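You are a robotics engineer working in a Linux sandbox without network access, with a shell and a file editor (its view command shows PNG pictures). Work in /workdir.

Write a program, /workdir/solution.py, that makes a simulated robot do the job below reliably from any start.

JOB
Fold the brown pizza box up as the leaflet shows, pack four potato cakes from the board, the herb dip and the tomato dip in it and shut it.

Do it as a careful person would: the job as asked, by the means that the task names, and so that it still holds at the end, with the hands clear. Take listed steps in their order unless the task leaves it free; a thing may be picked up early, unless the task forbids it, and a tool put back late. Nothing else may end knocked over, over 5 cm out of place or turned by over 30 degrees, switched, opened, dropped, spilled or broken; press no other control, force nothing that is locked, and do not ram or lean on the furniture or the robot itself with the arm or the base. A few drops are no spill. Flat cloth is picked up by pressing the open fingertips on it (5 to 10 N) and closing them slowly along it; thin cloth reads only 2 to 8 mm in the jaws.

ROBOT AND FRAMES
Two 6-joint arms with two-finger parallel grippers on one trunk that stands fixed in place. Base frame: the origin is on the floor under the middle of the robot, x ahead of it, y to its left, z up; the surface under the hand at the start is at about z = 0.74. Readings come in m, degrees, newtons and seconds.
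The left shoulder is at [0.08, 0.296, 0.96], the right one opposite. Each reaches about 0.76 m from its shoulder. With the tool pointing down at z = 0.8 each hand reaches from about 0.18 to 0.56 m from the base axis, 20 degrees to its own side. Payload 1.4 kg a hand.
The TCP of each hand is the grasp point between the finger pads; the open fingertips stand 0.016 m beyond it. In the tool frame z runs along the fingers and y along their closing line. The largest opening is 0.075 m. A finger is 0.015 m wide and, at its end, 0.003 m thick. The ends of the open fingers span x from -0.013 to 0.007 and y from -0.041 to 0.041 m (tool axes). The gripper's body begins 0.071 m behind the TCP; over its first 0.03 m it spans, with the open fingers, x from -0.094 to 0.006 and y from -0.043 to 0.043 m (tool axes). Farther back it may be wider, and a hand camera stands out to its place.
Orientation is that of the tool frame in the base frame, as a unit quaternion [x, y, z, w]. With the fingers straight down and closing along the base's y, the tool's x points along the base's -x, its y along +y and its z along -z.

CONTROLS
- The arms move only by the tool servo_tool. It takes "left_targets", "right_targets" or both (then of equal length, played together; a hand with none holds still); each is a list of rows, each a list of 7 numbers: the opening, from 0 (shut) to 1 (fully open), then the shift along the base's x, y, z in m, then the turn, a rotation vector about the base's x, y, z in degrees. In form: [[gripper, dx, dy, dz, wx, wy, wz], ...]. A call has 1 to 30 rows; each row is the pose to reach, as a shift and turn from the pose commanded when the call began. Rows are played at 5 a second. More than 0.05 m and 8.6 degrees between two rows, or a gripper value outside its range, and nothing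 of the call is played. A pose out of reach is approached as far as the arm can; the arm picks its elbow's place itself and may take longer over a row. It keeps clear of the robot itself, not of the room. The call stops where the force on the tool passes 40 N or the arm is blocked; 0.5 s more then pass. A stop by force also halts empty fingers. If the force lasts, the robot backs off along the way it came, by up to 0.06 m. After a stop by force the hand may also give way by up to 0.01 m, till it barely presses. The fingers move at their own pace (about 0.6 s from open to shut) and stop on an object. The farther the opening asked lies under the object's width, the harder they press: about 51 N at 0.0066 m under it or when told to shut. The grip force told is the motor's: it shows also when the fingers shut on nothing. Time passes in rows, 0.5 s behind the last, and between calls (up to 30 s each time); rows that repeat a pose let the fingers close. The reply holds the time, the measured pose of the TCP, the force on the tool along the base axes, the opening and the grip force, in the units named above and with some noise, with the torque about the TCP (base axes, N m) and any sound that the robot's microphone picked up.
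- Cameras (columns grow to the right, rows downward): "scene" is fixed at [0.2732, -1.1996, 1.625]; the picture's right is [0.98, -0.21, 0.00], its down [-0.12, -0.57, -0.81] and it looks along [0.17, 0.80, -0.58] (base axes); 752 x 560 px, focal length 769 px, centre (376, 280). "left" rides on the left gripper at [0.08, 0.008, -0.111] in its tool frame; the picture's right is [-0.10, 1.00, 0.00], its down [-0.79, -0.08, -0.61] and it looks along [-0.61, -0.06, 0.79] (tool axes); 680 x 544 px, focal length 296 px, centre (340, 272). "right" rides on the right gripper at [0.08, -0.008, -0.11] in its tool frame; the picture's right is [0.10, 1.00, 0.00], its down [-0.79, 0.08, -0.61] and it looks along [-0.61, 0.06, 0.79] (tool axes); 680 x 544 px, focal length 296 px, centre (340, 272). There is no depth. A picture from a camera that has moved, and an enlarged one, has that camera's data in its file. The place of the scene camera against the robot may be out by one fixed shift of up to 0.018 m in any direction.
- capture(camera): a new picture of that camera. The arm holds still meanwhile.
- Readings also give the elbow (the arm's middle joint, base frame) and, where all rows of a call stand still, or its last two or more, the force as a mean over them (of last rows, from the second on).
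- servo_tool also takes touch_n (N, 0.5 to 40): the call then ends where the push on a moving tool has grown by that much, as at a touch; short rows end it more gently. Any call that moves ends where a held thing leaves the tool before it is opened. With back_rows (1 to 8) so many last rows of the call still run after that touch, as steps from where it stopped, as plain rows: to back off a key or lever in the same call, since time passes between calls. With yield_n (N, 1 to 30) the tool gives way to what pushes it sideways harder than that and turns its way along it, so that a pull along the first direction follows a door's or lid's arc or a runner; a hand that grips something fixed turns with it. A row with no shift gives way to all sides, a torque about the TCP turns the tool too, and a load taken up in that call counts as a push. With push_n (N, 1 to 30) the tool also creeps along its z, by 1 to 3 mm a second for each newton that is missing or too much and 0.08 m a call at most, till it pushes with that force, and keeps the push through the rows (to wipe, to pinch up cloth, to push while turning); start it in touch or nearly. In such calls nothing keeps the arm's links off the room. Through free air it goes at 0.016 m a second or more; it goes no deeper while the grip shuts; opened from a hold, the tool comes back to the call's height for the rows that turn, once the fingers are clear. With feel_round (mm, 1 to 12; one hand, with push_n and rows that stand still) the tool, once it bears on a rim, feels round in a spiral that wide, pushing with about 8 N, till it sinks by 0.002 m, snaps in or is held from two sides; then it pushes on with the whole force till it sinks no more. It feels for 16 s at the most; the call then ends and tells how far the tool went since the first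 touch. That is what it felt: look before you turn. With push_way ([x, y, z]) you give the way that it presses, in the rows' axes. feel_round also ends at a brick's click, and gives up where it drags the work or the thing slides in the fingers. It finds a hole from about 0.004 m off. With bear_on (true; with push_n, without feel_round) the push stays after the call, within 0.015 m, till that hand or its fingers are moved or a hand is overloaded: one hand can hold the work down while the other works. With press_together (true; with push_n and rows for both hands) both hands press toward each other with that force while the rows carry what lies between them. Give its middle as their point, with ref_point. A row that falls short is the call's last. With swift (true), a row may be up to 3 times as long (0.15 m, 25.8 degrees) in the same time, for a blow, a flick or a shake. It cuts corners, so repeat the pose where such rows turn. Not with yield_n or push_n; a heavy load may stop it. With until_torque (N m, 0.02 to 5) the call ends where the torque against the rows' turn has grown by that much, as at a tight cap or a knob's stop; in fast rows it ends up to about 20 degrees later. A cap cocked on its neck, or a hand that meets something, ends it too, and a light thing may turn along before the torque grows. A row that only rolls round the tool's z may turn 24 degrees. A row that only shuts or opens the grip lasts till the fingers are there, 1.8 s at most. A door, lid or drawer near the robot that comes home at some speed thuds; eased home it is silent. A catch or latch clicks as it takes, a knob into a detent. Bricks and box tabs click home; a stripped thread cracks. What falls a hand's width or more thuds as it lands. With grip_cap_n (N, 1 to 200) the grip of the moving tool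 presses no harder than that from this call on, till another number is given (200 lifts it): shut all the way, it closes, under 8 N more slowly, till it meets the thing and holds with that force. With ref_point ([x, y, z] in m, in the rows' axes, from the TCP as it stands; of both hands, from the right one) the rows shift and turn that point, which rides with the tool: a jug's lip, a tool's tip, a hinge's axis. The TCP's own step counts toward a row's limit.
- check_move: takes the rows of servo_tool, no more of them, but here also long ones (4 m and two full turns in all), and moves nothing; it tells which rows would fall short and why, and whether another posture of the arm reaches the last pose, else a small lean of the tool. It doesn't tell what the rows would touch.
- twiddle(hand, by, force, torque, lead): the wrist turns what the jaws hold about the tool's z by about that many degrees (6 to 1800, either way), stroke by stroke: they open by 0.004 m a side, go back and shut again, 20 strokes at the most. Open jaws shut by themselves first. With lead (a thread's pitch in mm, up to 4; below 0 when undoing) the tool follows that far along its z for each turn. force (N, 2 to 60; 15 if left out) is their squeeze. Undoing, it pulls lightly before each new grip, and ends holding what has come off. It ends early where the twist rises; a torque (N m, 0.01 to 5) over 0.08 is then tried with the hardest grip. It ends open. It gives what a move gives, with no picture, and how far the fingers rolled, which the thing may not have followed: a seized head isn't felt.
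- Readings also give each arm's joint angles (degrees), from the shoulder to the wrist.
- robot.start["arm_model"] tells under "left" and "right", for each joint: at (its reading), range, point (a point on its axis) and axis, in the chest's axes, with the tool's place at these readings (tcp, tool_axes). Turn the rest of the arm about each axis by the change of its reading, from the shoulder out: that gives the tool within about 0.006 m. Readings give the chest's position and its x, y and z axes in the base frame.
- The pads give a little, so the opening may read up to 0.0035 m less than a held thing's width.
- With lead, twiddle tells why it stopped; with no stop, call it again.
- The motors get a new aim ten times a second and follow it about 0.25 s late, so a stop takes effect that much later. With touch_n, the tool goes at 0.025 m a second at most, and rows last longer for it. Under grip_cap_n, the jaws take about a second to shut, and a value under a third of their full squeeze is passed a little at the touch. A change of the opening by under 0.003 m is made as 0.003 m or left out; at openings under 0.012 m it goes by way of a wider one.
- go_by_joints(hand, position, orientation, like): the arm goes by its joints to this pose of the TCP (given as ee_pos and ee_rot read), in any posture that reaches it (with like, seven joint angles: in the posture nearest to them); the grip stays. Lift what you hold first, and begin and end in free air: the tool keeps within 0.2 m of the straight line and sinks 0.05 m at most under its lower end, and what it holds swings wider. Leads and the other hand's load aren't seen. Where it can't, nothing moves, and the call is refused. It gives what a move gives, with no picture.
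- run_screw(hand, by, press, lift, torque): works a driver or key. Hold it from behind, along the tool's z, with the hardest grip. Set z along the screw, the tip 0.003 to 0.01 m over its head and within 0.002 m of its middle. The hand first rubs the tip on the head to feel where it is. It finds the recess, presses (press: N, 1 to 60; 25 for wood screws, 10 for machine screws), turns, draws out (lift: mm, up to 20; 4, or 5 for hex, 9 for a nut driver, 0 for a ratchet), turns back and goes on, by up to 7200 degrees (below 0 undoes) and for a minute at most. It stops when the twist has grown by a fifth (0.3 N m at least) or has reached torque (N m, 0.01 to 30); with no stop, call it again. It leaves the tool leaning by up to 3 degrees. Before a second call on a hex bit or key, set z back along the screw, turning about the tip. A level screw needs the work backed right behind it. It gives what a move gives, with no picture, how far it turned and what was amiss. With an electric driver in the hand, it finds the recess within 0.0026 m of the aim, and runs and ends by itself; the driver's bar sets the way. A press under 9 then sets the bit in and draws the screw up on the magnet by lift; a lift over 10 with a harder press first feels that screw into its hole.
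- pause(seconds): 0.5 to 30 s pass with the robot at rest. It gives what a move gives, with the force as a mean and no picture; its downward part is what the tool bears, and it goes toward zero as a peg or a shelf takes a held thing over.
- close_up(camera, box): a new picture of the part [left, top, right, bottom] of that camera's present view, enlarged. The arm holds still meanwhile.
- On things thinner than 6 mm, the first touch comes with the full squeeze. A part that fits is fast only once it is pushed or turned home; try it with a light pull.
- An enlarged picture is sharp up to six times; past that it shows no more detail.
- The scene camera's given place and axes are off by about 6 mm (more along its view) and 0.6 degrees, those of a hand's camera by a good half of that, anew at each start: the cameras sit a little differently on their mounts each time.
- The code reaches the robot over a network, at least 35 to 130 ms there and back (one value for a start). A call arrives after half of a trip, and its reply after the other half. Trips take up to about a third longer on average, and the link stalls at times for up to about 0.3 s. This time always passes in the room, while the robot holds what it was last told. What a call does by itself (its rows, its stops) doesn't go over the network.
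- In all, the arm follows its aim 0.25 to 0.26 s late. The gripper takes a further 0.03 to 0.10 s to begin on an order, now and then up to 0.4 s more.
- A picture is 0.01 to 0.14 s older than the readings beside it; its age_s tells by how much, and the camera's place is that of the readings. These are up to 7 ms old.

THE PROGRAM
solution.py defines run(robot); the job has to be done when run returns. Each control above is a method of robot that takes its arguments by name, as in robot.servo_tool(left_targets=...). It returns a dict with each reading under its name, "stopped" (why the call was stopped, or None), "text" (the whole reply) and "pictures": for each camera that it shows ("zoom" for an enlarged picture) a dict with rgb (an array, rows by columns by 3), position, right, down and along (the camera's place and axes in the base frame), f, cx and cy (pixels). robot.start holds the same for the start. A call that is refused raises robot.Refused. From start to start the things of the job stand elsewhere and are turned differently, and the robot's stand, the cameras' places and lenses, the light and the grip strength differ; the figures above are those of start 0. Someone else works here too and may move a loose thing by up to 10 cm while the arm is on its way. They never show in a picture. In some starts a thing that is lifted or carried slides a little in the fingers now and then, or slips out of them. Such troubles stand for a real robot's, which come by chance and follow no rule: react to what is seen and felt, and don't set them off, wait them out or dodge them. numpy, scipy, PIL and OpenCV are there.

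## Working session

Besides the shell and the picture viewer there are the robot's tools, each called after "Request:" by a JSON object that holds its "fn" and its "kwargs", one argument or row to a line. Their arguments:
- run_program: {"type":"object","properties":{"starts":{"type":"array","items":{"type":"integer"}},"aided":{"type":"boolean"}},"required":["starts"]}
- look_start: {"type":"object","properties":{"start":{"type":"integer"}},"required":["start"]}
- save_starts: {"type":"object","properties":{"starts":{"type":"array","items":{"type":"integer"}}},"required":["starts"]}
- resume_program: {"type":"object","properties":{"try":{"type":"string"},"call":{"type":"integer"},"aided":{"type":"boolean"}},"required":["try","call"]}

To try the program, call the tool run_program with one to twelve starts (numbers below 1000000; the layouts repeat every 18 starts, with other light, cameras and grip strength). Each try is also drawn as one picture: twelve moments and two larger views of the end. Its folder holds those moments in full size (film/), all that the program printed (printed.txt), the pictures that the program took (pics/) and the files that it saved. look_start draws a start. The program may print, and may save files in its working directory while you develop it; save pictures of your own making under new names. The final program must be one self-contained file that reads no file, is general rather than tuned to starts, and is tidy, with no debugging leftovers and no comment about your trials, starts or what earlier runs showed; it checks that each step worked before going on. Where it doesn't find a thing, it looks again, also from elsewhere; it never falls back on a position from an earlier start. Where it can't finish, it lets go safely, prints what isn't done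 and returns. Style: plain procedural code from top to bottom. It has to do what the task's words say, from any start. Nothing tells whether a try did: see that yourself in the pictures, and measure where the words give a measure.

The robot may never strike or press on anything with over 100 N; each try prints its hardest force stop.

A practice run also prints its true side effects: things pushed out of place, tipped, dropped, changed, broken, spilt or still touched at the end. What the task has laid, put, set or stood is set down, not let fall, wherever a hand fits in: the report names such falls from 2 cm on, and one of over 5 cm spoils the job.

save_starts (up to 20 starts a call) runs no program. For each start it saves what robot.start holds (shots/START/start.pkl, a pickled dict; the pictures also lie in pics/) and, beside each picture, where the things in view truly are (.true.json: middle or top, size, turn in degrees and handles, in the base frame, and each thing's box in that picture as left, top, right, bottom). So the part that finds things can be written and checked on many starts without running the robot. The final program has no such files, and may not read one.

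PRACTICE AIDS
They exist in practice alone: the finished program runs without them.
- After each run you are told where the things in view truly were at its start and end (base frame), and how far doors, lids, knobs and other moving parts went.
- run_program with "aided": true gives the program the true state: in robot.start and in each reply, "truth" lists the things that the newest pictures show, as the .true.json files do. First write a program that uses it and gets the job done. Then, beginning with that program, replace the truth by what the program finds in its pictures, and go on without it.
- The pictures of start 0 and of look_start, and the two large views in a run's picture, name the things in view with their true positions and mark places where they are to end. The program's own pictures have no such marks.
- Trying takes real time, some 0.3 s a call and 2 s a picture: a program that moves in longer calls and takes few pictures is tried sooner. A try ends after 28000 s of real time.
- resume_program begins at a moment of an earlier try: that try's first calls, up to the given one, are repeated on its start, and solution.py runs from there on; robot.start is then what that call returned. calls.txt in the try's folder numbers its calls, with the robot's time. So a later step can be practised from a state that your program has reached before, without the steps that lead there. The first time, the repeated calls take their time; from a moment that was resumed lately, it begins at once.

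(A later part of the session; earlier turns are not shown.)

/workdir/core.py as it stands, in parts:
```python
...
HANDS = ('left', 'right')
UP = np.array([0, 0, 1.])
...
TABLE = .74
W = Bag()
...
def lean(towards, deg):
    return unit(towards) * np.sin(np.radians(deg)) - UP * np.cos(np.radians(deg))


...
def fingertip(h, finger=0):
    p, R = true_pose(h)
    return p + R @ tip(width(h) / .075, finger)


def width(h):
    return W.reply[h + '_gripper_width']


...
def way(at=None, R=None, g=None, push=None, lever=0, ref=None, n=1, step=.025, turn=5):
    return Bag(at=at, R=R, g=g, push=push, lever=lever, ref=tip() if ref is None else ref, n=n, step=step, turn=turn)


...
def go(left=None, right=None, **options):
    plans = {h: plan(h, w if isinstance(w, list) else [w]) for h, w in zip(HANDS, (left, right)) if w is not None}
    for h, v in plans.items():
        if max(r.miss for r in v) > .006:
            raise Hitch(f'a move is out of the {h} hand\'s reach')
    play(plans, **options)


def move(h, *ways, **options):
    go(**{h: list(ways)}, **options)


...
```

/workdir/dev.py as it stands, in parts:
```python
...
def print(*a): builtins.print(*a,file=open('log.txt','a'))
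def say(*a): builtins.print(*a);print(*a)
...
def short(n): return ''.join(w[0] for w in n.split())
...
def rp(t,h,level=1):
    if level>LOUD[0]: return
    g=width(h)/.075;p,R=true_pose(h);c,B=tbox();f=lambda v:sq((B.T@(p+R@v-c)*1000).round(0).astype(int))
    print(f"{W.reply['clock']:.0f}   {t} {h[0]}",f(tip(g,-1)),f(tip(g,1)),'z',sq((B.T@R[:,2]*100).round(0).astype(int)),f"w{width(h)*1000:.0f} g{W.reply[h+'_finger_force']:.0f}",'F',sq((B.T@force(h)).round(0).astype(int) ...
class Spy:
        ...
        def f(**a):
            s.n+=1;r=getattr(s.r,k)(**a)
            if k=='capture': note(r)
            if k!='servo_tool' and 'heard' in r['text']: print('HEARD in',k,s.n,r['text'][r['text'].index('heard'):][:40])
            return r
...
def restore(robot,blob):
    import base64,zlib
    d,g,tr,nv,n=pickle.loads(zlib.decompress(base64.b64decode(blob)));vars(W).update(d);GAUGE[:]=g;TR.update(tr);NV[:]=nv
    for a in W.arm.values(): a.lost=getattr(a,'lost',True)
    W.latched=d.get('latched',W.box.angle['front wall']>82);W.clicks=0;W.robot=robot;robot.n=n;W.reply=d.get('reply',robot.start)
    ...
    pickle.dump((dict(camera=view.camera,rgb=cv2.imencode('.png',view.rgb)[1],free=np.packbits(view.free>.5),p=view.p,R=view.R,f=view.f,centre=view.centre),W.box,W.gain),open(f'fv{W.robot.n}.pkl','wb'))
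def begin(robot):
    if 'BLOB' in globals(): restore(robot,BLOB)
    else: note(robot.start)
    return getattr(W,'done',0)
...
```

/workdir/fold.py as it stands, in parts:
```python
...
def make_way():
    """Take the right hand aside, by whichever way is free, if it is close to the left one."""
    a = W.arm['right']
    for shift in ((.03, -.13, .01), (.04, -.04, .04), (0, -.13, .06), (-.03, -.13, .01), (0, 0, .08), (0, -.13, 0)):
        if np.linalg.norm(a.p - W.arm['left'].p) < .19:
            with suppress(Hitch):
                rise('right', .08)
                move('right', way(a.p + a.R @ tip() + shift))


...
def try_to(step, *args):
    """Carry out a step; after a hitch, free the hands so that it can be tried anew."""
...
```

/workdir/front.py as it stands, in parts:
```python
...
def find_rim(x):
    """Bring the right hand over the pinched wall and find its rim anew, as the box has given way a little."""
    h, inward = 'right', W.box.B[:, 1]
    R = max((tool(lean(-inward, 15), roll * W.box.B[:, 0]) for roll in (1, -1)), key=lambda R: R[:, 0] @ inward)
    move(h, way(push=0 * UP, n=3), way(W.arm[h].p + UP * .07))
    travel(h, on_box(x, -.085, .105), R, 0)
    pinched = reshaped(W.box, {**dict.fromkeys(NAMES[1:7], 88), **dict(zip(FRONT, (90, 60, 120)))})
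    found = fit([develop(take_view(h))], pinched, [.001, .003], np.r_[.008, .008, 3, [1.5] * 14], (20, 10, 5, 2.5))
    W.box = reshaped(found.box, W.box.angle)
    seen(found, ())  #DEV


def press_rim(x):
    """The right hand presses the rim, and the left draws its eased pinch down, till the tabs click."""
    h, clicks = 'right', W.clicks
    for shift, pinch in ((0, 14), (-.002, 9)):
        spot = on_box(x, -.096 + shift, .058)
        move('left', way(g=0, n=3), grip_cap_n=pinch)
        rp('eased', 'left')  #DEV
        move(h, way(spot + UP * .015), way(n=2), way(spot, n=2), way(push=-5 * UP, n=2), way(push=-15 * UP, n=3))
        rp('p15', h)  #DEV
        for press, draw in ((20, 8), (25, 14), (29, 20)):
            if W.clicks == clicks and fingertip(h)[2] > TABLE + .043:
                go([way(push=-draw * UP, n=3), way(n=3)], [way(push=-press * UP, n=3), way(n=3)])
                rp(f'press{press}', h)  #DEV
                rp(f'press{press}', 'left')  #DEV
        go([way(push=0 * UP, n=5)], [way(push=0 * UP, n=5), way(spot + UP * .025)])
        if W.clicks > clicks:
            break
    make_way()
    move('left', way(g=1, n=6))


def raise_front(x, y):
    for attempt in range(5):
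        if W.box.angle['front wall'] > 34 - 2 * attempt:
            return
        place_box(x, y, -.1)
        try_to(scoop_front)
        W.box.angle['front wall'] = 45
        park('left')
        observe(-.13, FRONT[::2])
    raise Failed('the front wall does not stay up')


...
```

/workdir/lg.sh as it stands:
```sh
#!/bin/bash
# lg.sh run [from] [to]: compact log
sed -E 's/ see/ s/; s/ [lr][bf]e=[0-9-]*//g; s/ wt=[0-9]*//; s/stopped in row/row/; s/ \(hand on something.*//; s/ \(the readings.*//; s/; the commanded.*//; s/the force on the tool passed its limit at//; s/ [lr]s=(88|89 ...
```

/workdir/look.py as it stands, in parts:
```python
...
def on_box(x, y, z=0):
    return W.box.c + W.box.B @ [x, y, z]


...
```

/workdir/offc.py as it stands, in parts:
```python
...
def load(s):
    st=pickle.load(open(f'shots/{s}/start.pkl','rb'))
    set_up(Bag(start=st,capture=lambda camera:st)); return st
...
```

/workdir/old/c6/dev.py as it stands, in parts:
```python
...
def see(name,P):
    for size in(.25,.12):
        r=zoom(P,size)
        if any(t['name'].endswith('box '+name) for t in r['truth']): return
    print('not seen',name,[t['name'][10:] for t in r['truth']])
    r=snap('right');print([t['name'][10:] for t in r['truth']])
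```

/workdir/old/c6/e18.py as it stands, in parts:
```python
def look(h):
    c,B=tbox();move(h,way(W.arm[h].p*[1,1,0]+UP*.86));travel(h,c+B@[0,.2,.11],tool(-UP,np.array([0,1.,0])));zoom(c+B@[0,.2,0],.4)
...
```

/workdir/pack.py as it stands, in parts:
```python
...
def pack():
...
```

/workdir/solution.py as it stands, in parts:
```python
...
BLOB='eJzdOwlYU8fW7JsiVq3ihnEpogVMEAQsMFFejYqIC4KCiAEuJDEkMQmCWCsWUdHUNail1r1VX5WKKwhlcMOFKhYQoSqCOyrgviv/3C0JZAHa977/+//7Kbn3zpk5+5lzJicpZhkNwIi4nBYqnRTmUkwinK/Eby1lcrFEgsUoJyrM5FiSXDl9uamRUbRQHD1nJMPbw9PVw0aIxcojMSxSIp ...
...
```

```bash
cd /workdir && ls runs | tail -30; for r in 106 107 108 109 110 111 112 113; do echo == $r; W=170 ./lg.sh $r | tail -22; done
```

```text
097_start4
097_start9
098_start4
099_start4
100_start4
101_start10
101_start14
101_start16
101_start7
101_start8
101_start9
102_start16
103_start16
104_start14
105_start12
105_start13
105_start15
105_start17
105_start2
105_start3
105_start5
105_start6
106_start3
107_start15
108_start15
109_start15
110_start13
111_start13
112_start3
113_start3
== 106
911   eased l 53,-96,27 53,-105,27 z -39,-1,-92 w9 g17 F 0,1,6 b 0,1 iw=120
914   p15 r -66,-97,57 -66,-97,57 z 1,-25,-97 w0 g41 F 0,0,18 b 0,1 iw=120
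916   press20 r -66,-96,56 -66,-96,56 z 1,-25,-97 w0 g41 F 0,0,23 b 0,1 iw=119
916   press20 l 54,-96,26 54,-104,26 z -39,-1,-92 w9 g18 F -1,2,12 b 0,1 iw=119
917 EXTRA ['heard: click, click']
917   press25 r -63,-94,51 -63,-94,51 z 2,-24,-97 w0 g41 F -1,0,27 b 0,1
917   press25 l 55,-96,23 54,-105,23 z -39,-1,-92 w9 g17 F 0,1,15 b 0,1
924   end l 53,-62,25 53,-137,25 z -39,0,-92 w75 g0 F 1,-2,2 b 0,1
== 107
== 108
== 109
== 110
tilt 48 roll 1 radial 0.38 q [ 32.237  34.177  80.923  61.646  88.469 -59.526]
162   close48 r 1,-146,-1 1,-206,-3 z 0,4,-100 w61 g13 F -2,-6,21 b 3,-6 
167   rot r 1,-151,2 2,-166,17 z 0,-71,-70 w22 g0 F 1,-2,12 b 2,-2
171   end r -3,-154,23 -2,-228,21 z -1,2,-100 w74 g0 F 5,4,1 b 2,-2
179 s125 @427,-276,185 d2,-1,0.6 168/171 iw=2 |
tilt 48 roll 1 radial 0.39 q [ 33.226  32.498  83.581  60.661  88.454 -62.071]
188   close48 r 2,-146,-1 2,-206,-3 z 0,4,-100 w60 g12 F -3,-5,22 b 2,-7
193   rot r 2,-159,2 2,-181,25 z 1,-72,-69 w32 g0 F 1,-1,14 b 1,8 iw=7
197   end r -1,-162,23 0,-236,22 z -1,2,-100 w74 g0 F 7,4,1 b 1,8 iw=7
204 s141 @429,-285,185 d3,0,0.6 161/164 iw=11 | iw=7
== 111
tilt 48 roll 1 radial 0.38 q [ 32.237  34.177  80.923  61.646  88.469 -59.526]
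162   close48 r 0,-150,-1 0,-207,-3 z 0,5,-100 w57 g6 F -3,-4,22 b 2,-7 
167   rot r -1,-153,2 -1,-163,12 z -1,-70,-71 w15 g0 F 1,2,10 b 1,-1 
171   end r -5,-158,23 -5,-232,19 z 0,4,-100 w74 g0 F 7,3,1 b 2,1 
178 s125 @427,-279,185 d2,0,0.2 166/168 iw=-2 | 
tilt 48 roll 1 radial 0.37 q [ 33.226  32.498  83.581  60.661  88.454 -62.071]
188   close48 r 1,-153,-1 1,-207,-3 z 1,5,-100 w55 g9 F -1,-4,21 b 2,-5 
193   rot r 2,-158,2 2,-189,35 z 0,-73,-69 w45 g10 F 2,-3,15 b 1,8 iw=39
197   end r -2,-163,23 -1,-237,20 z 0,4,-100 w74 g0 F 5,2,1 b 1,10 iw=14
204 s141 @428,-289,185 d2,-1,0.4 160/163 iw=16 | iw=14
== 112
970   roll(64, 104) e1,-2,-3 l 54,-93,59 54,-137,7 z -37,71,-60 w68 g0 F 2,-4,5 b 2,0 fw=59 iw=72
971   roll(78, 104) e0,-2,-2 l 53,-81,56 53,-123,3 z -37,73,-58 w68 g0 F 3,-5,6 b 2,0 fw=69 iw=72
972   roll(82, 104) e-1,-1,-1 l 52,-71,55 52,-112,4 z -38,73,-57 w65 g1 F 2,-4,5 b 2,0 fw=69 iw=73
973   roll(84, 104) e-1,-1,-2 l 52,-69,52 51,-109,14 z -38,64,-67 w55 g0 F 0,-1,-2 b 2,0 fw=69 iw=77
975   roll(85, 104) e-1,-1,-7 l 52,-71,49 52,-112,20 z -38,54,-75 w50 g27 F -1,1,-2 b 2,0 fw=64
976   roll(85, 104) e-1,-1,-7 l 52,-70,50 52,-113,27 z -37,43,-82 w48 g32 F -1,-1,-6 b 2,0 fw=66
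978   roll(86, 108) e0,0,-1 l 52,-69,53 53,-113,37 z -37,32,-87 w47 g38 F 1,-4,-5 b 2,0 TILT2 fw=68 iw=115
979   roll(87, 120) e0,1,7 l 53,-65,53 53,-110,42 z -36,21,-91 w47 g37 F 3,-12,1 b 2,0 TILT4 bw=4 fw=72 iw=122-4
980   roll(88, 132) e0,1,4 l 53,-64,40 53,-112,34 z -35,11,-93 w48 g47 F 2,-10,2 b 2,0 fw=76 iw=118
982   roll(89, 146) e1,0,4 l 54,-65,31 54,-115,29 z -35,4,-93 w49 g51 F -1,-8,3 b 2,0 fw=77 iw=115
983   roll(90, 160) e0,2,8 l 53,-66,30 53,-115,29 z -37,2,-93 w49 g52 F 2,-6,3 b 2,0 fw=78 iw=115
987   pinch l 51,-64,30 51,-114,29 z -38,2,-92 w50 g33 F -1,4,9 b 2,0 fw=79 iw=113
HITCH roll_front the inner wall is caught
== 113
971   stand65 l 50,-63,93 49,-113,37 z -38,69,-61 w75 g0 F 0,-3,-5 b 2,0 fw=76 iw=70
972   stand76 l 50,-55,90 49,-109,38 z -38,64,-67 w75 g0 F 0,-2,-5 b 2,0 fw=81 iw=70
973   stand85 l 50,-51,86 50,-108,39 z -38,59,-71 w75 g0 F 1,-5,-2 b 2,0 fw=82 iw=70
974   roll(85, 96) e0,-5,-4 l 52,-77,56 53,-115,36 z -37,42,-83 w43 g2 F 2,-4,2 b 2,0 fw=74 iw=73
975   roll(86, 108) e0,-5,-2 l 53,-77,50 53,-114,37 z -37,30,-88 w40 g0 F 2,-5,3 b 2,0 fw=76 iw=78
976   roll(87, 120) e1,0,-3 l 54,-70,41 54,-109,33 z -37,19,-91 w40 g0 F 1,-5,2 b 2,0 fw=80 iw=84
978   roll(88, 132) e2,-1,-5 l 56,-71,29 55,-108,26 z -36,10,-93 w38 g1 F 1,-5,2 b 2,0 fw=85
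979   roll(89, 146) e5,-14,-11 l 58,-89,14 58,-121,15 z -35,-1,-94 w32 g0 F 2,-5,2 b 2,0 iw=112
980   roll(90, 160) e4,-15,-3 l 57,-98,17 57,-121,18 z -36,-5,-93 w23 g2 F 3,-4,0 b 2,0 iw=120
984   pinch l 57,-95,18 57,-103,18 z -37,-1,-93 w8 g35 F -3,6,0 b 2,-2 iw=120
990 s717 @389,-196,181 d0,2,-0.2 81/161 | iw=120
991   eased l 58,-95,18 58,-103,18 z -37,-1,-93 w8 g36 F -2,4,0 b 0,2 iw=120
994   p15 r -76,-96,57 -76,-96,57 z 1,-25,-97 w0 g41 F -3,0,21 b 1,2 iw=120
996   press20 r -75,-95,55 -75,-95,55 z 1,-25,-97 w0 g41 F 1,1,24 b 1,2 iw=120
996   press20 l 58,-95,18 57,-103,18 z -36,0,-93 w8 g35 F -3,5,6 b 1,2 iw=120
998   press25 r -73,-94,52 -73,-94,52 z 2,-24,-97 w0 g40 F 0,0,27 b 1,2 iw=119
998   press25 l 59,-95,16 59,-103,16 z -36,0,-93 w8 g36 F -2,5,11 b 1,2 iw=119
HITCH roll_front left hand would fall short: row 2, 3, 4, 5, 6 (row 2: the arm would meet the robot's body; short by 0.01 m and 2.0 degrees; no clear posture reaches tsed: can't read runs/107*/log.txt: No such file or directory
sed: can't read runs/108*/log.txt: No such file or directory
sed: can't read runs/109*/log.txt: No such file or directory
```

```bash
cd /workdir && for s in 2 5 6 13 15 17 3; do echo == $s; grep -E "pinch|eased|p15|press[0-9]|click|HITCH|fw=[0-9]+ " runs/105_start$s/log.txt | grep -vE "see[0-9]+ .*(nw|f|l)=" | sed -E 's/ [lr][bf]e=[0-9-]*//g; s/ [lr]s=[0-9]+//g' | cut -c1-140 | sed -n 1,26p; done; cat runs/106_start3/calls.txt | tail -12 | cut -c1-250
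```

```text
== 2
HITCH lift_stroke stopped in row 16 (right hand): the force on the tool passed its limit at 40 N (the readings are from after the stop); the
HITCH lift_stroke stopped in row 11 (right hand): the force on the tool passed its limit at 40 N (the readings are from after the stop); the
HITCH bend_ear the right hand cannot reach [ 0.496 -0.139  0.826]
HITCH bend_ear the right hand cannot reach [ 0.497 -0.141  0.826]
HITCH bend_ear the right hand cannot reach [ 0.497 -0.141  0.826]
HITCH bend_ear the right hand cannot reach [ 0.496 -0.141  0.826]
HITCH bend_ear the right hand cannot reach [ 0.498 -0.14   0.826]
== 5
900 see587 @401,-281,181 d1,1,-0.2 180/201 iw=41 fw=35 | fw=36
924 see603 @386,-199,182 d1,2,0.1 179/199 | fw=36
963 see640 @385,-197,182 d-1,3,0.1 86/164 | fw=90
968   slack l 53,-94,23 53,-102,23 z -39,1,-92 w9 g26 F 1,0,3 b 0,3 fw=90
969   slack l 54,-93,23 53,-103,23 z -39,1,-92 w10 g2 F -1,0,4 b 0,3 fw=90
984   slack l 53,-92,20 53,-103,20 z -35,0,-94 w11 g8 F 0,1,0 b 3,0 fw=90
HITCH roll_front stopped in row 6 (right hand): the arm was blocked; the commanded pose is now the measured one
1010 see690 @354,-158,174 d22,-422,-7.2 9/211 | TILT28 fw=90
1017 see696 @282,-23,129 d-49,-287,-52.7 17/269 | TILT28 fw=90
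== 6
904 see593 @386,-281,181 d1,0,0.2 183/192 fw=39 iw=36 | fw=41
929 see609 @391,-201,181 d2,1,-0.0 183/195 | fw=40
971 see646 @389,-201,181 d1,2,0.2 88/154 | fw=90
976   slack l 53,-93,27 52,-102,27 z -39,1,-92 w9 g15 F -2,1,1 b 1,2 fw=90
978   slack l 54,-92,25 54,-103,25 z -38,1,-93 w10 g1 F -1,1,2 b 1,2 fw=90
992 EXTRA ['heard: click, click']
992   slack l 54,-93,23 54,-103,23 z -38,1,-93 w10 g2 F 0,-2,1 b 1,2 fw=90
1010 see682 @393,-200,181 d4,3,-0.4 277/296 fw=92 | fw=90
1210 see812 @381,-123,180 d-1,2,-0.1 318/346 fw=10 | llw=11 rlw=93
1236 see828 @375,-121,179 d0,2,-0.4 297/315 fw=24 | llw=26 rlw=93
1263 see844 @371,-119,178 d0,2,-0.6 297/326 fw=42 | llw=41 rlw=93
1311 see874 @379,-129,182 d0,0,-0.3 313/362 fw=69 | llw=69 rlw=93
1341 see896 @377,-130,182 d0,0,-0.4 316/343 fw=93 | llw=92 rlw=93
== 13
1099 see709 @386,-280,181 d3,-1,0.4 184/194 fw=35 iw=37 | fw=36
1124 see725 @388,-199,181 d2,0,1.1 184/198 | fw=36
1167 see765 @386,-193,181 d1,-1,0.9 76/141 | fw=90
1172   slack l 54,-91,26 53,-100,26 z -38,0,-93 w9 g9 F -1,1,2 b 0,0 fw=90
1187   slack l 53,-88,25 53,-100,25 z -38,1,-93 w12 g4 F 3,-5,0 b 0,3 fw=90
1216 see813 @388,-195,181 d2,0,0.8 257/264 wt=45 fw=51 iw=66 | fw=52
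HITCH roll_front the inner wall is caught
1274 see871 @389,-207,181 d2,-1,0.5 266/278 wt=48 fw=47 iw=46 | fw=52
1314 see908 @387,-204,180 d1,0,1.3 81/148 | fw=90
1319   slack l 55,-88,19 55,-101,19 z -38,1,-93 w13 g0 F -1,4,0 b 0,1 fw=90
1324 EXTRA ['heard: click, click']
1344 see936 @390,-202,180 d4,2,0.7 271/295 fw=93 | fw=90
1562 see1078 @380,-88,180 d-1,2,0.1 297/340 fw=12 | llw=12 rlw=93
1588 see1094 @373,-85,178 d-1,2,0.0 276/309 fw=23 | llw=24 rlw=92
1614 see1110 @367,-82,176 d-2,1,0.2 272/308 fw=36 | llw=38 rlw=92
1662 see1140 @369,-88,182 d-1,2,0.7 305/343 fw=68 | llw=67 rlw=92
1713 see1176 @376,-91,180 d-1,0,0.4 298/334 fw=94 | llw=93 rlw=92
== 15
885 see587 @388,-282,181 d1,-1,0.9 185/193 iw=36 fw=41 | fw=42
910 see603 @387,-199,182 d0,1,0.6 187/197 | fw=42
952 see643 @386,-197,181 d0,0,1.1 74/141 | fw=90
957   slack l 56,-93,15 56,-103,15 z -37,0,-93 w10 g3 F 0,3,5 b -1,0 fw=90
972 EXTRA ['heard: click, click']
972   slack l 56,-93,18 57,-103,18 z -36,-1,-93 w10 g2 F -1,2,-4 b 1,-1 fw=90
992 see681 @387,-193,181 d2,3,0.2 272/293 fw=93 | fw=90
1187 see811 @382,-91,181 d-2,0,0.5 330/369 fw=0 | rlw=93
1213 see827 @380,-88,180 d-2,1,0.9 321/349 fw=8 | llw=9 rlw=92
1238 see843 @374,-86,178 d-2,1,0.0 282/310 fw=22 | llw=25 rlw=92
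1264 see859 @369,-84,176 d-2,1,0.2 289/317 fw=39 | llw=39 rlw=92
HITCH lift_stroke stopped in row 12 (right hand): the force on the tool passed its limit at 40 N (the readings are from after the stop); the
1308 see890 @374,-93,178 d-3,1,0.7 267/281 fw=57 | llw=56 rlw=92
1356 see926 @382,-98,180 d-3,-1,0.1 313/350 fw=92 | llw=91 rlw=92
HITCH transfer the tomato dip is not where it was
== 17
HITCH lift_stroke stopped in row 12 (right hand): the force on the tool passed its limit at 40 N (the readings are from after the stop); the
1028 see687 @405,-281,181 d2,0,0.5 186/205 fw=37 iw=38 | fw=38
1053 see703 @387,-200,181 d2,2,0.4 182/200 | fw=37
1092 see740 @386,-198,181 d1,2,0.4 87/169 | fw=90
1098   slack l 54,-92,19 53,-103,19 z -39,0,-92 w10 g12 F 0,1,6 b 0,3 fw=90
1113   slack l 53,-92,22 53,-102,22 z -37,0,-93 w10 g4 F -1,0,0 b 1,2 fw=90
HITCH roll_front right hand would fall short: row 2, 3, 4, 5, 6 (row 2: the arm would meet the other arm; short by 0.004 m and 1.0 degrees; 
1132 see781 @337,-167,172 d5,-432,-8.0 6/194 | TILT29 fw=90
1139 see787 @285,-6,132 d-46,-270,-48.3 16/307 | TILT29 fw=90
== 3
HITCH lift_stroke stopped in row 15 (right hand): the force on the tool passed its limit at 40 N (the readings are from after the stop); the
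847 see583 @388,-280,182 d1,0,0.4 158/171 fw=35 iw=37 | fw=37
871 see599 @389,-199,181 d1,1,0.0 172/191 | fw=36
910 see636 @387,-199,181 d0,1,0.1 84/142 | fw=90
914   slack l 54,-95,24 54,-105,24 z -39,0,-92 w10 g10 F 0,1,6 b -1,2 fw=90
930   slack l 55,-94,24 55,-105,24 z -38,0,-93 w10 g7 F 0,-2,2 b -1,2 fw=90
958 see684 @390,-200,181 d2,0,-0.2 252/265 wt=45 iw=66 fw=51 | fw=52
HITCH roll_front the inner wall is caught
1010 see738 @391,-214,181 d1,0,-0.1 265/276 wt=48 iw=45 fw=47 | fw=52
1028 see752 @390,-199,181 d1,1,-0.0 254/281 | fw=52
HITCH roll_front the inner wall is caught
1076 see802 @391,-202,181 d1,0,-0.2 265/279 wt=53 iw=39 fw=47 | fw=52
HITCH roll_front the inner wall is caught
1127 see852 @390,-202,181 d1,1,-0.2 267/285 wt=52 iw=38 fw=47 | fw=52
HITCH roll_front the inner wall is caught
1179 see902 @391,-206,181 d2,0,-0.2 264/281 wt=52 iw=40 fw=47 | fw=52
FAILED the front wall does not click home
Not done: folding the front wall, folding the lid, packing, shutting the box (the front wall does not click home).
639 910.9 s check_move
640 913.7 s servo_tool
641 913.8 s check_move
642 915.5 s servo_tool
643 915.5 s check_move
644 917.3 s servo_tool
645 917.4 s check_move
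646 919.3 s servo_tool
647 919.4 s check_move
648 921.3 s servo_tool
649 921.4 s check_move
650 923.5 s servo_tool
```

```bash
cd /workdir && python - <<'P'
s=open('front.py').read()
a=s.index('def press_rim');b=s.index('def raise_front')
s=s[:a]+'''def press_rim(x):
    """The right hand presses the rim, and the left draws a light pinch down, till the tabs click; a hard pinch would jam the inner wall."""
    h, clicks = 'right', W.clicks
    for shift, pinch in ((0, 10), (-.002, 7)):
        spot = on_box(x, -.096 + shift, .058)
        move('left', way(g=(width('left') + .006) / .075, n=4))
        rp('opened', 'left')  #DEV
        move('left', way(g=0, n=8), grip_cap_n=pinch)
        rp('eased', 'left')  #DEV
        move(h, way(spot + UP * .015), way(n=2), way(spot, n=2), way(push=-5 * UP, n=2), way(push=-15 * UP, n=3))
        rp('p15', h)  #DEV
        for press, draw in ((20, 8), (25, 12), (29, 15)):
            if W.clicks == clicks and fingertip(h)[2] > TABLE + .043:
                with suppress(Refusal):
                    go([way(push=-draw * UP, n=3), way(n=3)], [way(push=-press * UP, n=3), way(n=3)])
                rp(f'press{press}', h)  #DEV
                rp(f'press{press}', 'left')  #DEV
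        go([way(push=0 * UP, n=5)], [way(push=0 * UP, n=5), way(spot + UP * .025)])
        if W.clicks > clicks:
            break
    make_way()
    move('left', way(g=1, n=6))


'''+s[b:]
s=s.replace('with suppress(Refusal):','with suppress(Hitch):')
open('front.py','w').write(s)
d=open('dev.py').read()
d=d.replace('''def begin(robot):
    if 'BLOB' in globals(): restore(robot,BLOB)''','''def blob_miss(robot,blob):
    import base64,zlib
    d=pickle.loads(zlib.decompress(base64.b64decode(blob)))[0];r=d['reply']
    if 'left_ee_pos' in robot.start: return sum(np.linalg.norm(np.subtract(r[h+'_ee_pos'],robot.start[h+'_ee_pos'])) for h in HANDS)
    return min(np.linalg.norm(r[h+'_ee_pos']+Rot.from_quat(r[h+'_ee_rot']).as_matrix()@d['arm'][h].camera_p-p['position'])+abs(p['f']-0)*0 for h,p in robot.start['pictures'].items() if h in HANDS)
def begin(robot):
    if 'BLOB' in globals():
        m=[blob_miss(robot,b) for b in BLOB];print('blob',np.argmin(m),np.round(np.array(m)*1000,1));restore(robot,BLOB[np.argmin(m)])''')
open('dev.py','w').write(d)
P
cat > mk.sh <<'X'
#!/bin/bash
# mk.sh driver.py [state.pkl ...]
cat core.py see.py look.py fold.py front.py lid.py pack.py main.py dev.py "$1" > solution.py
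shift
if [ -n "$1" ]; then python -c "
import zlib,base64,sys;print('BLOB=%r'%[base64.b64encode(zlib.compress(open(f,'rb').read())).decode() for f in sys.argv[1:]])" "$@" >> solution.py; fi
cat >> solution.py <<'Y'
_run=run
def run(robot):
    try: _run(Spy(robot))
    except Failed as e: say('FAILED',e)
Y
python -c "import ast;ast.parse(open('solution.py').read())"
X
cat > e14.py <<'X'
HIDE+=['ear','side']
def loud(f):
    def g(*a):
        LOUD[0]=1
        try: f(*a)
        finally: LOUD[0]=0
    g.__name__=f.__name__
    return g
press_rim=loud(press_rim)
def run(robot):
    begin(robot)
    try_to(roll_front)
X
./mk.sh e14.py runs/105_start5/st603.pkl runs/105_start17/st703.pkl runs/105_start13/st725.pkl runs/105_start3/st599.pkl; ls -la solution.py
```

```text
-rw-r--r-- 1 agent agent 114540 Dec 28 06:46 solution.py
```

Request:
{"fn": "resume_program", "kwargs": {
  "try": "105_start5",
  "call": 603,
  "aided": true
}}

```text
start 5: the program ran to its end; ended at 997 s after 69 calls; force stops 0; side effects: cake box roll is still touched; picture: runs/114_start5/film.png
truly, at the start (base frame, m): brown pizza box middle [0.463, -0.121, 0.741], turned 173.0 degrees; potato cake middle [0.554, 0.168, 0.758], turned -106.0 degrees; brown pizza box inside top [0.463, -0.123, 0.743], turned 173.0 degrees; potato cake middle [0.468, 0.16, 0.758], turned -176.0 degrees; potato cake middle [0.463, 0.247, 0.758], turned -36.0 degrees; potato cake middle [0.549, 0.256, 0.758], turned 34.0 degrees; herb dip middle [0.455, 0.338, 0.761], turned 4.0 degrees; tomato dip middle [0.541, 0.344, 0.761], turned 4.0 degrees; brown pizza box right side middle [0.342, -0.107, 0.741], turned to 0.0 degrees (shut 90.0, open 0.0); brown pizza box right front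 ear middle [0.357, 0.019, 0.741], turned to -0.0 degrees (shut 90.0, open 0.0); brown pizza box right back ear middle [0.327, -0.233, 0.741], turned to 0.0 degrees (shut 90.0, open 0.0); brown pizza box front wall middle [0.478, 0.005, 0.741], turned to -0.0 degrees (shut 90.0, open 0.0); brown pizza box wall top middle [0.481, 0.034, 0.741], turned to -0.0 degrees (shut 90.0, open 0.0); brown pizza box inner wall middle [0.485, 0.062, 0.741], turned to 0.0 degrees (shut 90.0, open 0.0); brown pizza box back wall middle [0.448, -0.248, 0.741], turned to -0.0 degrees (shut 90.0, open 0.0); brown pizza box right lid wing middle [0.322, -0.359, 0.741], turned to 0.0 degrees (shut 90.0, open 0.0)
truly, at the end (base frame, m): brown pizza box middle [0.382, -0.187, 0.741], turned -178.0 degrees; potato cake middle [0.554, 0.168, 0.758], turned -106.0 degrees; brown pizza box inside top [0.383, -0.189, 0.743], turned -178.0 degrees; potato cake middle [0.468, 0.16, 0.758], turned -176.0 degrees; potato cake middle [0.463, 0.247, 0.758], turned -36.0 degrees; potato cake middle [0.549, 0.256, 0.758], turned 34.0 degrees; herb dip middle [0.455, 0.338, 0.761], turned 4.0 degrees; tomato dip middle [0.541, 0.344, 0.761], turned 4.0 degrees; brown pizza box right front ear middle [0.309, -0.09, 0.77], turned to 88.2 degrees (shut 90.0, open 0.0); brown pizza box inner wall middle [0.38, -0.081, 0.798], turned to 72.0 degrees (shut 90.0, open 0.0); brown pizza box front wall middle [0.379, -0.071, 0.763], turned to 56.0 degrees (shut 90.0, open 0.0); brown pizza box wall top middle [0.379, -0.057, 0.787], turned to 34.1 degrees (shut 90.0, open 0.0); brown pizza box left side middle [0.48, -0.185, 0.767], turned to 88.0 degrees (shut 90.0, open 0.0); brown pizza box right side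 middle [0.283, -0.19, 0.767], turned to 83.1 degrees (shut 90.0, open 0.0); brown pizza box left back ear middle [0.454, -0.286, 0.768], turned to 85.2 degrees (shut 90.0, open 0.0); brown pizza box left front ear middle [0.448, -0.086, 0.768], turned to 86.7 degrees (shut 90.0, open 0.0)
truly, parts that move: brown pizza box right side turns from 90 (shut) to 0 (open) degrees: 0 at the start, 0 to 129.8 on the way, 83.1 at the end; brown pizza box right front ear turns from 90 (shut) to 0 (open) degrees: -0 at the start, -1 to 163.9 on the way, 88.2 at the end; brown pizza box right back ear turns from 90 (shut) to 0 (open) degrees: 0 at the start, -0.7 to 164.6 on the way, 88.9 at the end; brown pizza box front wall turns from 90 (shut) to 0 (open) degrees: -0 at the start, -1 to 90.6 on the way, 56 at the end; brown pizza box wall top turns from 90 (shut) to 0 (open) degrees: -0 at the start, -0 to 61.5 on the way, 34.1 at the end; brown pizza box inner wall turns from 90 (shut) to 0 (open) degrees: 0 at the start, -0.8 to 126.3 on the way, 72 at the end; brown pizza box back wall turns from 90 (shut) to 0 (open) degrees: -0 at the start, -0.3 to 0.2 on the way, -0.2 at the end; brown pizza box right lid wing turns from 90 (shut) to 0 (open) degrees: 0 at the start, 0 to 0.1 on the way, 0.1 at the end
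```

Request:
{"fn": "resume_program", "kwargs": {
  "try": "105_start17",
  "call": 703,
  "aided": true
}}

```text
start 17: the program ran to its end; ended at 1132 s after 69 calls; force stops 1, the hardest at 40 N; side effects: cake box roll is still touched; picture: runs/115_start17/film.png
truly, at the start (base frame, m): brown pizza box middle [0.532, -0.142, 0.741], turned 169.0 degrees; potato cake middle [0.39, 0.214, 0.758], turned 107.0 degrees; brown pizza box inside top [0.531, -0.144, 0.743], turned 169.0 degrees; potato cake middle [0.417, 0.133, 0.758], turned 177.0 degrees; potato cake middle [0.502, 0.157, 0.758], turned -43.0 degrees; potato cake middle [0.474, 0.239, 0.758], turned -113.0 degrees; herb dip middle [0.561, 0.266, 0.761], turned -73.0 degrees; tomato dip middle [0.586, 0.183, 0.761], turned -73.0 degrees; brown pizza box right side middle [0.412, -0.119, 0.741], turned to 0.0 degrees (shut 90.0, open 0.0); brown pizza box right front ear middle [0.436, 0.006, 0.741], turned to -0.0 degrees (shut 90.0, open 0.0); brown pizza box right back ear middle [0.388, -0.244, 0.741], turned to 0.0 degrees (shut 90.0, open 0.0); brown pizza box front wall middle [0.556, -0.017, 0.741], turned to -0.0 degrees (shut 90.0, open 0.0); brown pizza box wall top middle [0.561, 0.011, 0.741], turned to -0.0 degrees (shut 90.0, open 0.0); brown pizza box back wall middle [0.508, -0.267, 0.741], turned to -0.0 degrees (shut 90.0, open 0.0); brown pizza box inner wall middle [0.567, 0.039, 0.741], turned to 0.0 degrees (shut 90.0, open 0.0); brown pizza box right lid wing middle [0.374, -0.369, 0.741], turned to 0.0 degrees (shut 90.0, open 0.0)
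truly, at the end (base frame, m): brown pizza box middle [0.39, -0.193, 0.741], turned -180.0 degrees; potato cake middle [0.39, 0.214, 0.758], turned 107.0 degrees; brown pizza box inside top [0.39, -0.195, 0.743], turned -180.0 degrees; potato cake middle [0.417, 0.133, 0.758], turned 177.0 degrees; potato cake middle [0.502, 0.157, 0.758], turned -43.0 degrees; potato cake middle [0.474, 0.239, 0.758], turned -113.0 degrees; tomato dip middle [0.586, 0.183, 0.761], turned -73.0 degrees; brown pizza box right front ear middle [0.318, -0.095, 0.77], turned to 87.8 degrees (shut 90.0, open 0.0); brown pizza box inner wall middle [0.389, -0.087, 0.796], turned to 71.5 degrees (shut 90.0, open 0.0); brown pizza box front wall middle [0.389, -0.077, 0.762], turned to 54.8 degrees (shut 90.0, open 0.0); brown pizza box wall top middle [0.389, -0.063, 0.787], turned to 39.7 degrees (shut 90.0, open 0.0); brown pizza box left side middle [0.487, -0.193, 0.767], turned to 88.0 degrees (shut 90.0, open 0.0); brown pizza box right side middle [0.29, -0.194, 0.767], turned to 82.8 degrees (shut 90.0, open 0.0); brown pizza box left back ear middle [0.459, -0.292, 0.768], turned to 87.6 degrees (shut 90.0, open 0.0); brown pizza box left front ear middle [0.457, -0.093, 0.768], turned to 86.9 degrees (shut 90.0, open 0.0); brown pizza box back wall middle [0.39, -0.321, 0.741], turned to 0.0 degrees (shut 90.0, open 0.0)
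truly, parts that move: brown pizza box right side turns from 90 (shut) to 0 (open) degrees: 0 at the start, 0 to 126.7 on the way, 82.8 at the end; brown pizza box right front ear turns from 90 (shut) to 0 (open) degrees: -0 at the start, -0.9 to 165.2 on the way, 87.8 at the end; brown pizza box right back ear turns from 90 (shut) to 0 (open) degrees: 0 at the start, -1.3 to 164.6 on the way, 88.8 at the end; brown pizza box front wall turns from 90 (shut) to 0 (open) degrees: -0 at the start, -1 to 90.6 on the way, 54.8 at the end; brown pizza box wall top turns from 90 (shut) to 0 (open) degrees: -0 at the start, -0 to 70.9 on the way, 39.7 at the end; brown pizza box back wall turns from 90 (shut) to 0 (open) degrees: -0 at the start, -0.3 to 0.5 on the way, 0 at the end; brown pizza box inner wall turns from 90 (shut) to 0 (open) degrees: 0 at the start, -1.2 to 122.3 on the way, 71.5 at the end; brown pizza box right lid wing turns from 90 (shut) to 0 (open) degrees: 0 at the start, 0 to 0.1 on the way, 0.1 at the end
```

```bash
cd /workdir; for r in 114 115; do echo == $r; W=150 ./lg.sh $r | tail -24; done
```

```text
== 114
blob 0 [ 0.6 16.  15.3 21.2]
963 s640 @385,-197,182 d0,2,0.1 90/159 | iw=121
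965   opened l 53,-89,26 53,-104,26 z -39,0,-92 w15 g2 F -1,3,2 b 1,0 iw=119
967   eased l 53,-93,26 53,-103,26 z -39,0,-92 w10 g6 F -2,3,2 b 1,1 iw=121
970   p15 r -75,-96,56 -75,-96,56 z 1,-25,-97 w0 g40 F 0,0,17 b 1,1 iw=121
972   press20 r -73,-95,54 -73,-95,54 z 1,-25,-97 w0 g41 F -2,1,22 b 1,1 iw=120
972   press20 l 53,-94,25 53,-103,25 z -39,0,-92 w9 g20 F -1,3,8 b 1,1 iw=120
974   press25 r -72,-95,51 -72,-95,51 z 2,-24,-97 w0 g41 F 2,1,26 b 1,1 iw=119
974   press25 l 54,-95,24 54,-103,24 z -38,0,-92 w9 g21 F 0,0,11 b 1,1 iw=119
976   press29 r -71,-94,49 -71,-94,49 z 3,-24,-97 w0 g41 F -1,0,30 b 1,1 iw=118
976   press29 l 54,-95,23 54,-104,24 z -38,0,-92 w9 g21 F -1,0,13 b 1,1 iw=118
980   opened l 52,-88,26 52,-103,25 z -39,1,-92 w15 g2 F -1,1,0 b 1,-1 iw=114
982   eased l 53,-93,26 53,-103,26 z -39,0,-92 w10 g6 F 1,-2,-1 b 0,1 iw=121
986   p15 r -74,-99,57 -74,-99,57 z 1,-25,-97 w0 g41 F -2,0,19 b 0,1 iw=120
987   press20 r -72,-98,55 -72,-98,55 z 1,-24,-97 w0 g40 F -2,1,23 b 0,1 iw=119
987   press20 l 54,-95,24 53,-103,24 z -39,0,-92 w8 g26 F 0,2,8 b 0,1 iw=119
989   press25 r -72,-98,54 -72,-98,54 z 2,-24,-97 w0 g41 F 0,1,27 b 0,1 iw=119
989   press25 l 55,-95,24 54,-103,24 z -38,0,-92 w8 g25 F -1,1,11 b 0,1 iw=119
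991   press29 r -71,-97,49 -71,-97,49 z 2,-24,-97 w0 g41 F -1,-1,30 b 0,1 iw=119
991   press29 l 55,-96,24 55,-104,24 z -38,0,-92 w8 g26 F -1,2,14 b 0,1 iw=119
== 115
blob 1 [16.4  0.3 19.5 15.3]
1092 s740 @386,-198,181 d1,2,0.3 93/167 | iw=121
1094   opened l 52,-90,24 52,-103,24 z -39,0,-92 w13 g3 F 1,-1,6 b 1,1 iw=121
1097   eased l 52,-95,23 52,-103,23 z -39,0,-92 w8 g23 F 0,0,5 b 1,2 fw=91 iw=122
1100   p15 r -76,-97,56 -76,-97,56 z 1,-25,-97 w0 g43 F -2,-1,19 b 1,2 iw=120
1102   press20 r -73,-96,53 -73,-96,53 z 2,-25,-97 w0 g43 F -1,0,23 b 1,2 iw=119
1102   press20 l 53,-95,22 53,-103,22 z -39,0,-92 w8 g23 F 2,-3,10 b 1,2 iw=119
1104   press25 r -73,-96,52 -73,-96,52 z 2,-25,-97 w0 g43 F -1,0,26 b 1,2 iw=119
1104   press25 l 53,-95,22 53,-104,22 z -39,0,-92 w8 g24 F 1,-2,14 b 1,2 iw=119
1106   press29 r -71,-95,47 -71,-95,47 z 3,-24,-97 w0 g43 F -1,0,28 b 1,2 iw=117
1106   press29 l 54,-95,21 54,-104,21 z -39,0,-92 w9 g24 F 1,-3,17 b 1,2 iw=117
1114   opened l 52,-88,23 52,-103,23 z -39,0,-92 w15 g2 F 2,-1,3 b 1,0 iw=113
1117   eased l 52,-95,23 52,-104,23 z -39,0,-92 w9 g11 F -1,1,3 b 1,3 iw=120
1120   p15 r -77,-99,56 -77,-99,56 z 1,-25,-97 w0 g43 F -1,1,16 b 1,3 iw=119
1122   press20 r -76,-98,54 -76,-98,54 z 1,-25,-97 w0 g43 F 0,1,22 b 1,3 iw=110
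1122   press20 l 53,-95,21 53,-104,21 z -39,0,-92 w9 g35 F 1,0,10 b 1,3 iw=110
1124   press25 r -74,-97,51 -74,-97,51 z 2,-24,-97 w0 g43 F 1,2,26 b 1,3
1124   press25 l 54,-96,20 53,-104,20 z -39,0,-92 w9 g35 F 1,-1,15 b 1,3
1126   press29 r -72,-97,47 -72,-97,47 z 2,-24,-97 w0 g43 F -1,-1,29 b 1,3
1126   press29 l 54,-96,20 54,-105,20 z -38,0,-92 w9 g34 F 2,-3,17 b 1,3
```

```bash
cd /workdir && for r in 114_start5 115_start17 106_start3; do grep -E "press|p15|eased" runs/$r/log.txt | grep -v " l 5.*press" | sed -E 's/ z [-0-9,]+//; s/ b [-0-9,]+//' | awk '{$5="";print}' | cut -c1-100; done; python - <<'P'
import pickle
d=pickle.load(open('/workdir/runs/114_start5/vw640.pkl','rb'))
for t in d[5][:4]: print(t)
P
```

```text
967 eased l 53,-93,26  w10 g6 F -2,3,2 fw=90 iw=121 wt=54
970 p15 r -75,-96,56  w0 g40 F 0,0,17 fw=90 iw=121 wt=59
972 press20 r -73,-95,54  w0 g41 F -2,1,22 fw=90 iw=120 wt=60
972 press20 l 53,-94,25  w9 g20 F -1,3,8 fw=90 iw=120 wt=60
974 press25 r -72,-95,51  w0 g41 F 2,1,26 fw=90 iw=119 wt=61
974 press25 l 54,-95,24  w9 g21 F 0,0,11 fw=90 iw=119 wt=61
976 press29 r -71,-94,49  w0 g41 F -1,0,30 fw=90 iw=118 wt=61
976 press29 l 54,-95,23  w9 g21 F -1,0,13 fw=90 iw=118 wt=61
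982 eased l 53,-93,26  w10 g6 F 1,-2,-1 fw=90 iw=121 wt=56
986 p15 r -74,-99,57  w0 g41 F -2,0,19 fw=90 iw=120 wt=60
987 press20 r -72,-98,55  w0 g40 F -2,1,23 fw=90 iw=119 wt=60
987 press20 l 54,-95,24  w8 g26 F 0,2,8 fw=90 iw=119 wt=60
989 press25 r -72,-98,54  w0 g41 F 0,1,27 fw=90 iw=119 wt=60
989 press25 l 55,-95,24  w8 g25 F -1,1,11 fw=90 iw=119 wt=60
991 press29 r -71,-97,49  w0 g41 F -1,-1,30 fw=90 iw=119 wt=61
991 press29 l 55,-96,24  w8 g26 F -1,2,14 fw=90 iw=119 wt=61
1097 eased l 52,-95,23  w8 g23 F 0,0,5 fw=91 iw=122 wt=58
1100 p15 r -76,-97,56  w0 g43 F -2,-1,19 fw=90 iw=120 wt=59
1102 press20 r -73,-96,53  w0 g43 F -1,0,23 fw=90 iw=119 wt=60
1102 press20 l 53,-95,22  w8 g23 F 2,-3,10 fw=90 iw=119 wt=60
1104 press25 r -73,-96,52  w0 g43 F -1,0,26 fw=90 iw=119 wt=61
1104 press25 l 53,-95,22  w8 g24 F 1,-2,14 fw=90 iw=119 wt=61
1106 press29 r -71,-95,47  w0 g43 F -1,0,28 fw=90 iw=117 wt=63
1106 press29 l 54,-95,21  w9 g24 F 1,-3,17 fw=90 iw=117 wt=63
1117 eased l 52,-95,23  w9 g11 F -1,1,3 fw=90 iw=120 wt=59
1120 p15 r -77,-99,56  w0 g43 F -1,1,16 fw=90 iw=119 wt=60
1122 press20 r -76,-98,54  w0 g43 F 0,1,22 fw=90 iw=110 wt=71
1122 press20 l 53,-95,21  w9 g35 F 1,0,10 fw=90 iw=110 wt=71
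1124 press25 r -74,-97,51  w0 g43 F 1,2,26 fw=90 iw=109 wt=71
1124 press25 l 54,-96,20  w9 g35 F 1,-1,15 fw=90 iw=109 wt=71
1126 press29 r -72,-97,47  w0 g43 F -1,-1,29 fw=90 iw=109 wt=71
1126 press29 l 54,-96,20  w9 g34 F 2,-3,17 fw=90 iw=109 wt=71
911 eased l 53,-96,27  w9 g17 F 0,1,6 fw=90 iw=120 wt=59
914 p15 r -66,-97,57  w0 g41 F 0,0,18 fw=90 iw=120 wt=60
916 press20 r -66,-96,56  w0 g41 F 0,0,23 fw=90 iw=119 wt=61
916 press20 l 54,-96,26  w9 g18 F -1,2,12 fw=90 iw=119 wt=61
917 press25 r -63,-94,51  w0 g41 F -1,0,27 fw=90 iw=99 wt=81
917 press25 l 55,-96,23  w9 g17 F 0,1,15 fw=90 iw=99 wt=81
{'name': 'brown pizza box', 'centre': [0.383, -0.192, 0.742], 'size': [0.193, 0.203, 0.003], 'yaw': -178.0, 'tilt': 1, 'foot_top_z': [0.74, 0.745]}
{'name': 'potato cake', 'centre': [0.554, 0.168, 0.758], 'size': [0.05, 0.05, 0.021], 'yaw': -106.0, 'tilt': 0, 'foot_top_z': [0.748, 0.769]}
{'name': 'potato cake', 'centre': [0.468, 0.16, 0.758], 'size': [0.05, 0.05, 0.021], 'yaw': -176.0, 'tilt': 0, 'foot_top_z': [0.748, 0.769]}
{'name': 'potato cake', 'centre': [0.463, 0.247, 0.758], 'size': [0.05, 0.05, 0.021], 'yaw': -36.0, 'tilt': 0, 'foot_top_z': [0.748, 0.769]}
```

View /workdir/runs/114_start5/see640.jpg

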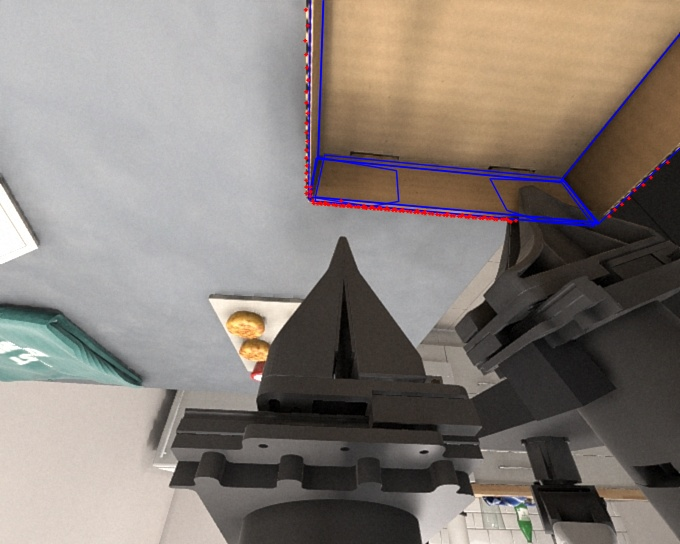

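```bash
cd /workdir && python - <<'P'
s=open('front.py').read()
a=s.index('def press_rim');b=s.index('def raise_front')
s=s[:a]+'''def press_rim(x):
    """The right hand presses the tabs on the floor, and the left, closing, slides them into their slots; both then bear down till they click."""
    h, clicks, spot = 'right', W.clicks, on_box(x, -.096, .058)
    for press in (17, 22):
        move('left', way(g=.017 / .075, n=4))
        rp('opened', 'left')  #DEV
        move(h, way(spot + UP * .015), way(n=2), way(spot, n=2), way(push=-5 * UP, n=2), way(push=-press * UP, n=3), way(n=2))
        rp('p15', h)  #DEV
        move('left', way(g=0, n=12), grip_cap_n=7)
        rp('closed', 'left')  #DEV
        for more, draw in ((3, 4), (6, 10), (10, 15)):
            if W.clicks == clicks and fingertip(h)[2] > TABLE + .043:
                with suppress(Hitch):
                    go([way(push=-draw * UP, n=3), way(n=3)], [way(push=-min(29, press + more) * UP, n=3), way(n=3)])
                rp(f'press{more}', h)  #DEV
                rp(f'press{more}', 'left')  #DEV
        go([way(push=0 * UP, n=5)], [way(push=0 * UP, n=5), way(spot + UP * .025)])
        if W.clicks > clicks:
            break
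    make_way()
    move('left', way(g=1, n=6))


'''+s[b:]
s=s.replace("lean(-inward, 15)","lean(-inward, 4)")
open('front.py','w').write(s)
P
cat >> e14.py <<'X'
def angles():
    T={short(t['name'][16:]):t.get('now',0) for t in W.last_truth if 'wall' in t['name']}
    return ' '.join(f"{k}={T[k]:.1f}" for k in('fw','wt','iw') if k in T)+(f" S{T['wt']+T['iw']:.1f}" if 'wt' in T and 'iw' in T else '')
X
cat > lr.sh <<'X'
#!/bin/bash
for r in "$@"; do echo == $r; sed -E 's/ z [-0-9,]+//; s/ b [-0-9,]+//; s/( [-0-9]+,[-0-9]+,[-0-9]+) [-0-9]+,[-0-9]+,[-0-9]+ w/\1 w/; s/^[0-9]+ +//' runs/$r*/log.txt | cut -c1-${W:-130}; done
X
chmod +x lr.sh
./mk.sh e14.py runs/105_start5/st603.pkl runs/105_start17/st703.pkl runs/105_start13/st725.pkl runs/105_start3/st599.pkl
```

```text
(no output)
```

Request:
{"fn": "resume_program", "kwargs": {
  "try": "105_start5",
  "call": 603,
  "aided": true
}}

```text
start 5: the program ran to its end; ended at 1002 s after 69 calls; force stops 0; side effects: cake box roll is still touched; picture: runs/116_start5/film.png
truly, at the start (base frame, m): brown pizza box middle [0.463, -0.121, 0.741], turned 173.0 degrees; potato cake middle [0.554, 0.168, 0.758], turned -106.0 degrees; brown pizza box inside top [0.463, -0.123, 0.743], turned 173.0 degrees; potato cake middle [0.468, 0.16, 0.758], turned -176.0 degrees; potato cake middle [0.463, 0.247, 0.758], turned -36.0 degrees; potato cake middle [0.549, 0.256, 0.758], turned 34.0 degrees; herb dip middle [0.455, 0.338, 0.761], turned 4.0 degrees; tomato dip middle [0.541, 0.344, 0.761], turned 4.0 degrees; brown pizza box right side middle [0.342, -0.107, 0.741], turned to 0.0 degrees (shut 90.0, open 0.0); brown pizza box right front ear middle [0.357, 0.019, 0.741], turned to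 -0.0 degrees (shut 90.0, open 0.0); brown pizza box right back ear middle [0.327, -0.233, 0.741], turned to 0.0 degrees (shut 90.0, open 0.0); brown pizza box front wall middle [0.478, 0.005, 0.741], turned to -0.0 degrees (shut 90.0, open 0.0); brown pizza box wall top middle [0.481, 0.034, 0.741], turned to -0.0 degrees (shut 90.0, open 0.0); brown pizza box inner wall middle [0.485, 0.062, 0.741], turned to 0.0 degrees (shut 90.0, open 0.0); brown pizza box back wall middle [0.448, -0.248, 0.741], turned to -0.0 degrees (shut 90.0, open 0.0); brown pizza box right lid wing middle [0.322, -0.359, 0.741], turned to 0.0 degrees (shut 90.0, open 0.0)
truly, at the end (base frame, m): brown pizza box middle [0.382, -0.185, 0.741], turned -179.0 degrees; potato cake middle [0.554, 0.168, 0.758], turned -106.0 degrees; brown pizza box inside top [0.382, -0.187, 0.743], turned -179.0 degrees; potato cake middle [0.468, 0.16, 0.758], turned -176.0 degrees; potato cake middle [0.463, 0.247, 0.758], turned -36.0 degrees; potato cake middle [0.549, 0.256, 0.758], turned 34.0 degrees; herb dip middle [0.455, 0.338, 0.761], turned 4.0 degrees; tomato dip middle [0.541, 0.344, 0.761], turned 4.0 degrees; brown pizza box right front ear middle [0.309, -0.087, 0.77], turned to 87.1 degrees (shut 90.0, open 0.0); brown pizza box inner wall middle [0.379, -0.08, 0.795], turned to 71.1 degrees (shut 90.0, open 0.0); brown pizza box front wall middle [0.379, -0.069, 0.763], turned to 55.1 degrees (shut 90.0, open 0.0); brown pizza box wall top middle [0.378, -0.055, 0.787], turned to 42.3 degrees (shut 90.0, open 0.0); brown pizza box left side middle [0.479, -0.183, 0.767], turned to 88.3 degrees (shut 90.0, open 0.0); brown pizza box right side middle [0.283, -0.188, 0.767], turned to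 84.1 degrees (shut 90.0, open 0.0); brown pizza box left back ear middle [0.453, -0.284, 0.768], turned to 85.1 degrees (shut 90.0, open 0.0); brown pizza box left front ear middle [0.447, -0.084, 0.768], turned to 86.7 degrees (shut 90.0, open 0.0)
truly, parts that move: brown pizza box right side turns from 90 (shut) to 0 (open) degrees: 0 at the start, 0 to 88.4 on the way, 84.1 at the end; brown pizza box right front ear turns from 90 (shut) to 0 (open) degrees: -0 at the start, -0 to 90.6 on the way, 87.1 at the end; brown pizza box right back ear turns from 90 (shut) to 0 (open) degrees: 0 at the start, 0 to 89.2 on the way, 88.9 at the end; brown pizza box front wall turns from 90 (shut) to 0 (open) degrees: -0 at the start, -0 to 90.6 on the way, 55.1 at the end; brown pizza box wall top turns from 90 (shut) to 0 (open) degrees: -0 at the start, -0 to 78.1 on the way, 42.3 at the end; brown pizza box inner wall turns from 90 (shut) to 0 (open) degrees: 0 at the start, 0 to 126.1 on the way, 71.1 at the end; brown pizza box back wall turns from 90 (shut) to 0 (open) degrees: -0 at the start, -0.3 to 0.1 on the way, 0 at the end; brown pizza box right lid wing turns from 90 (shut) to 0 (open) degrees: 0 at the start, 0 to 0 on the way, 0 at the end
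```

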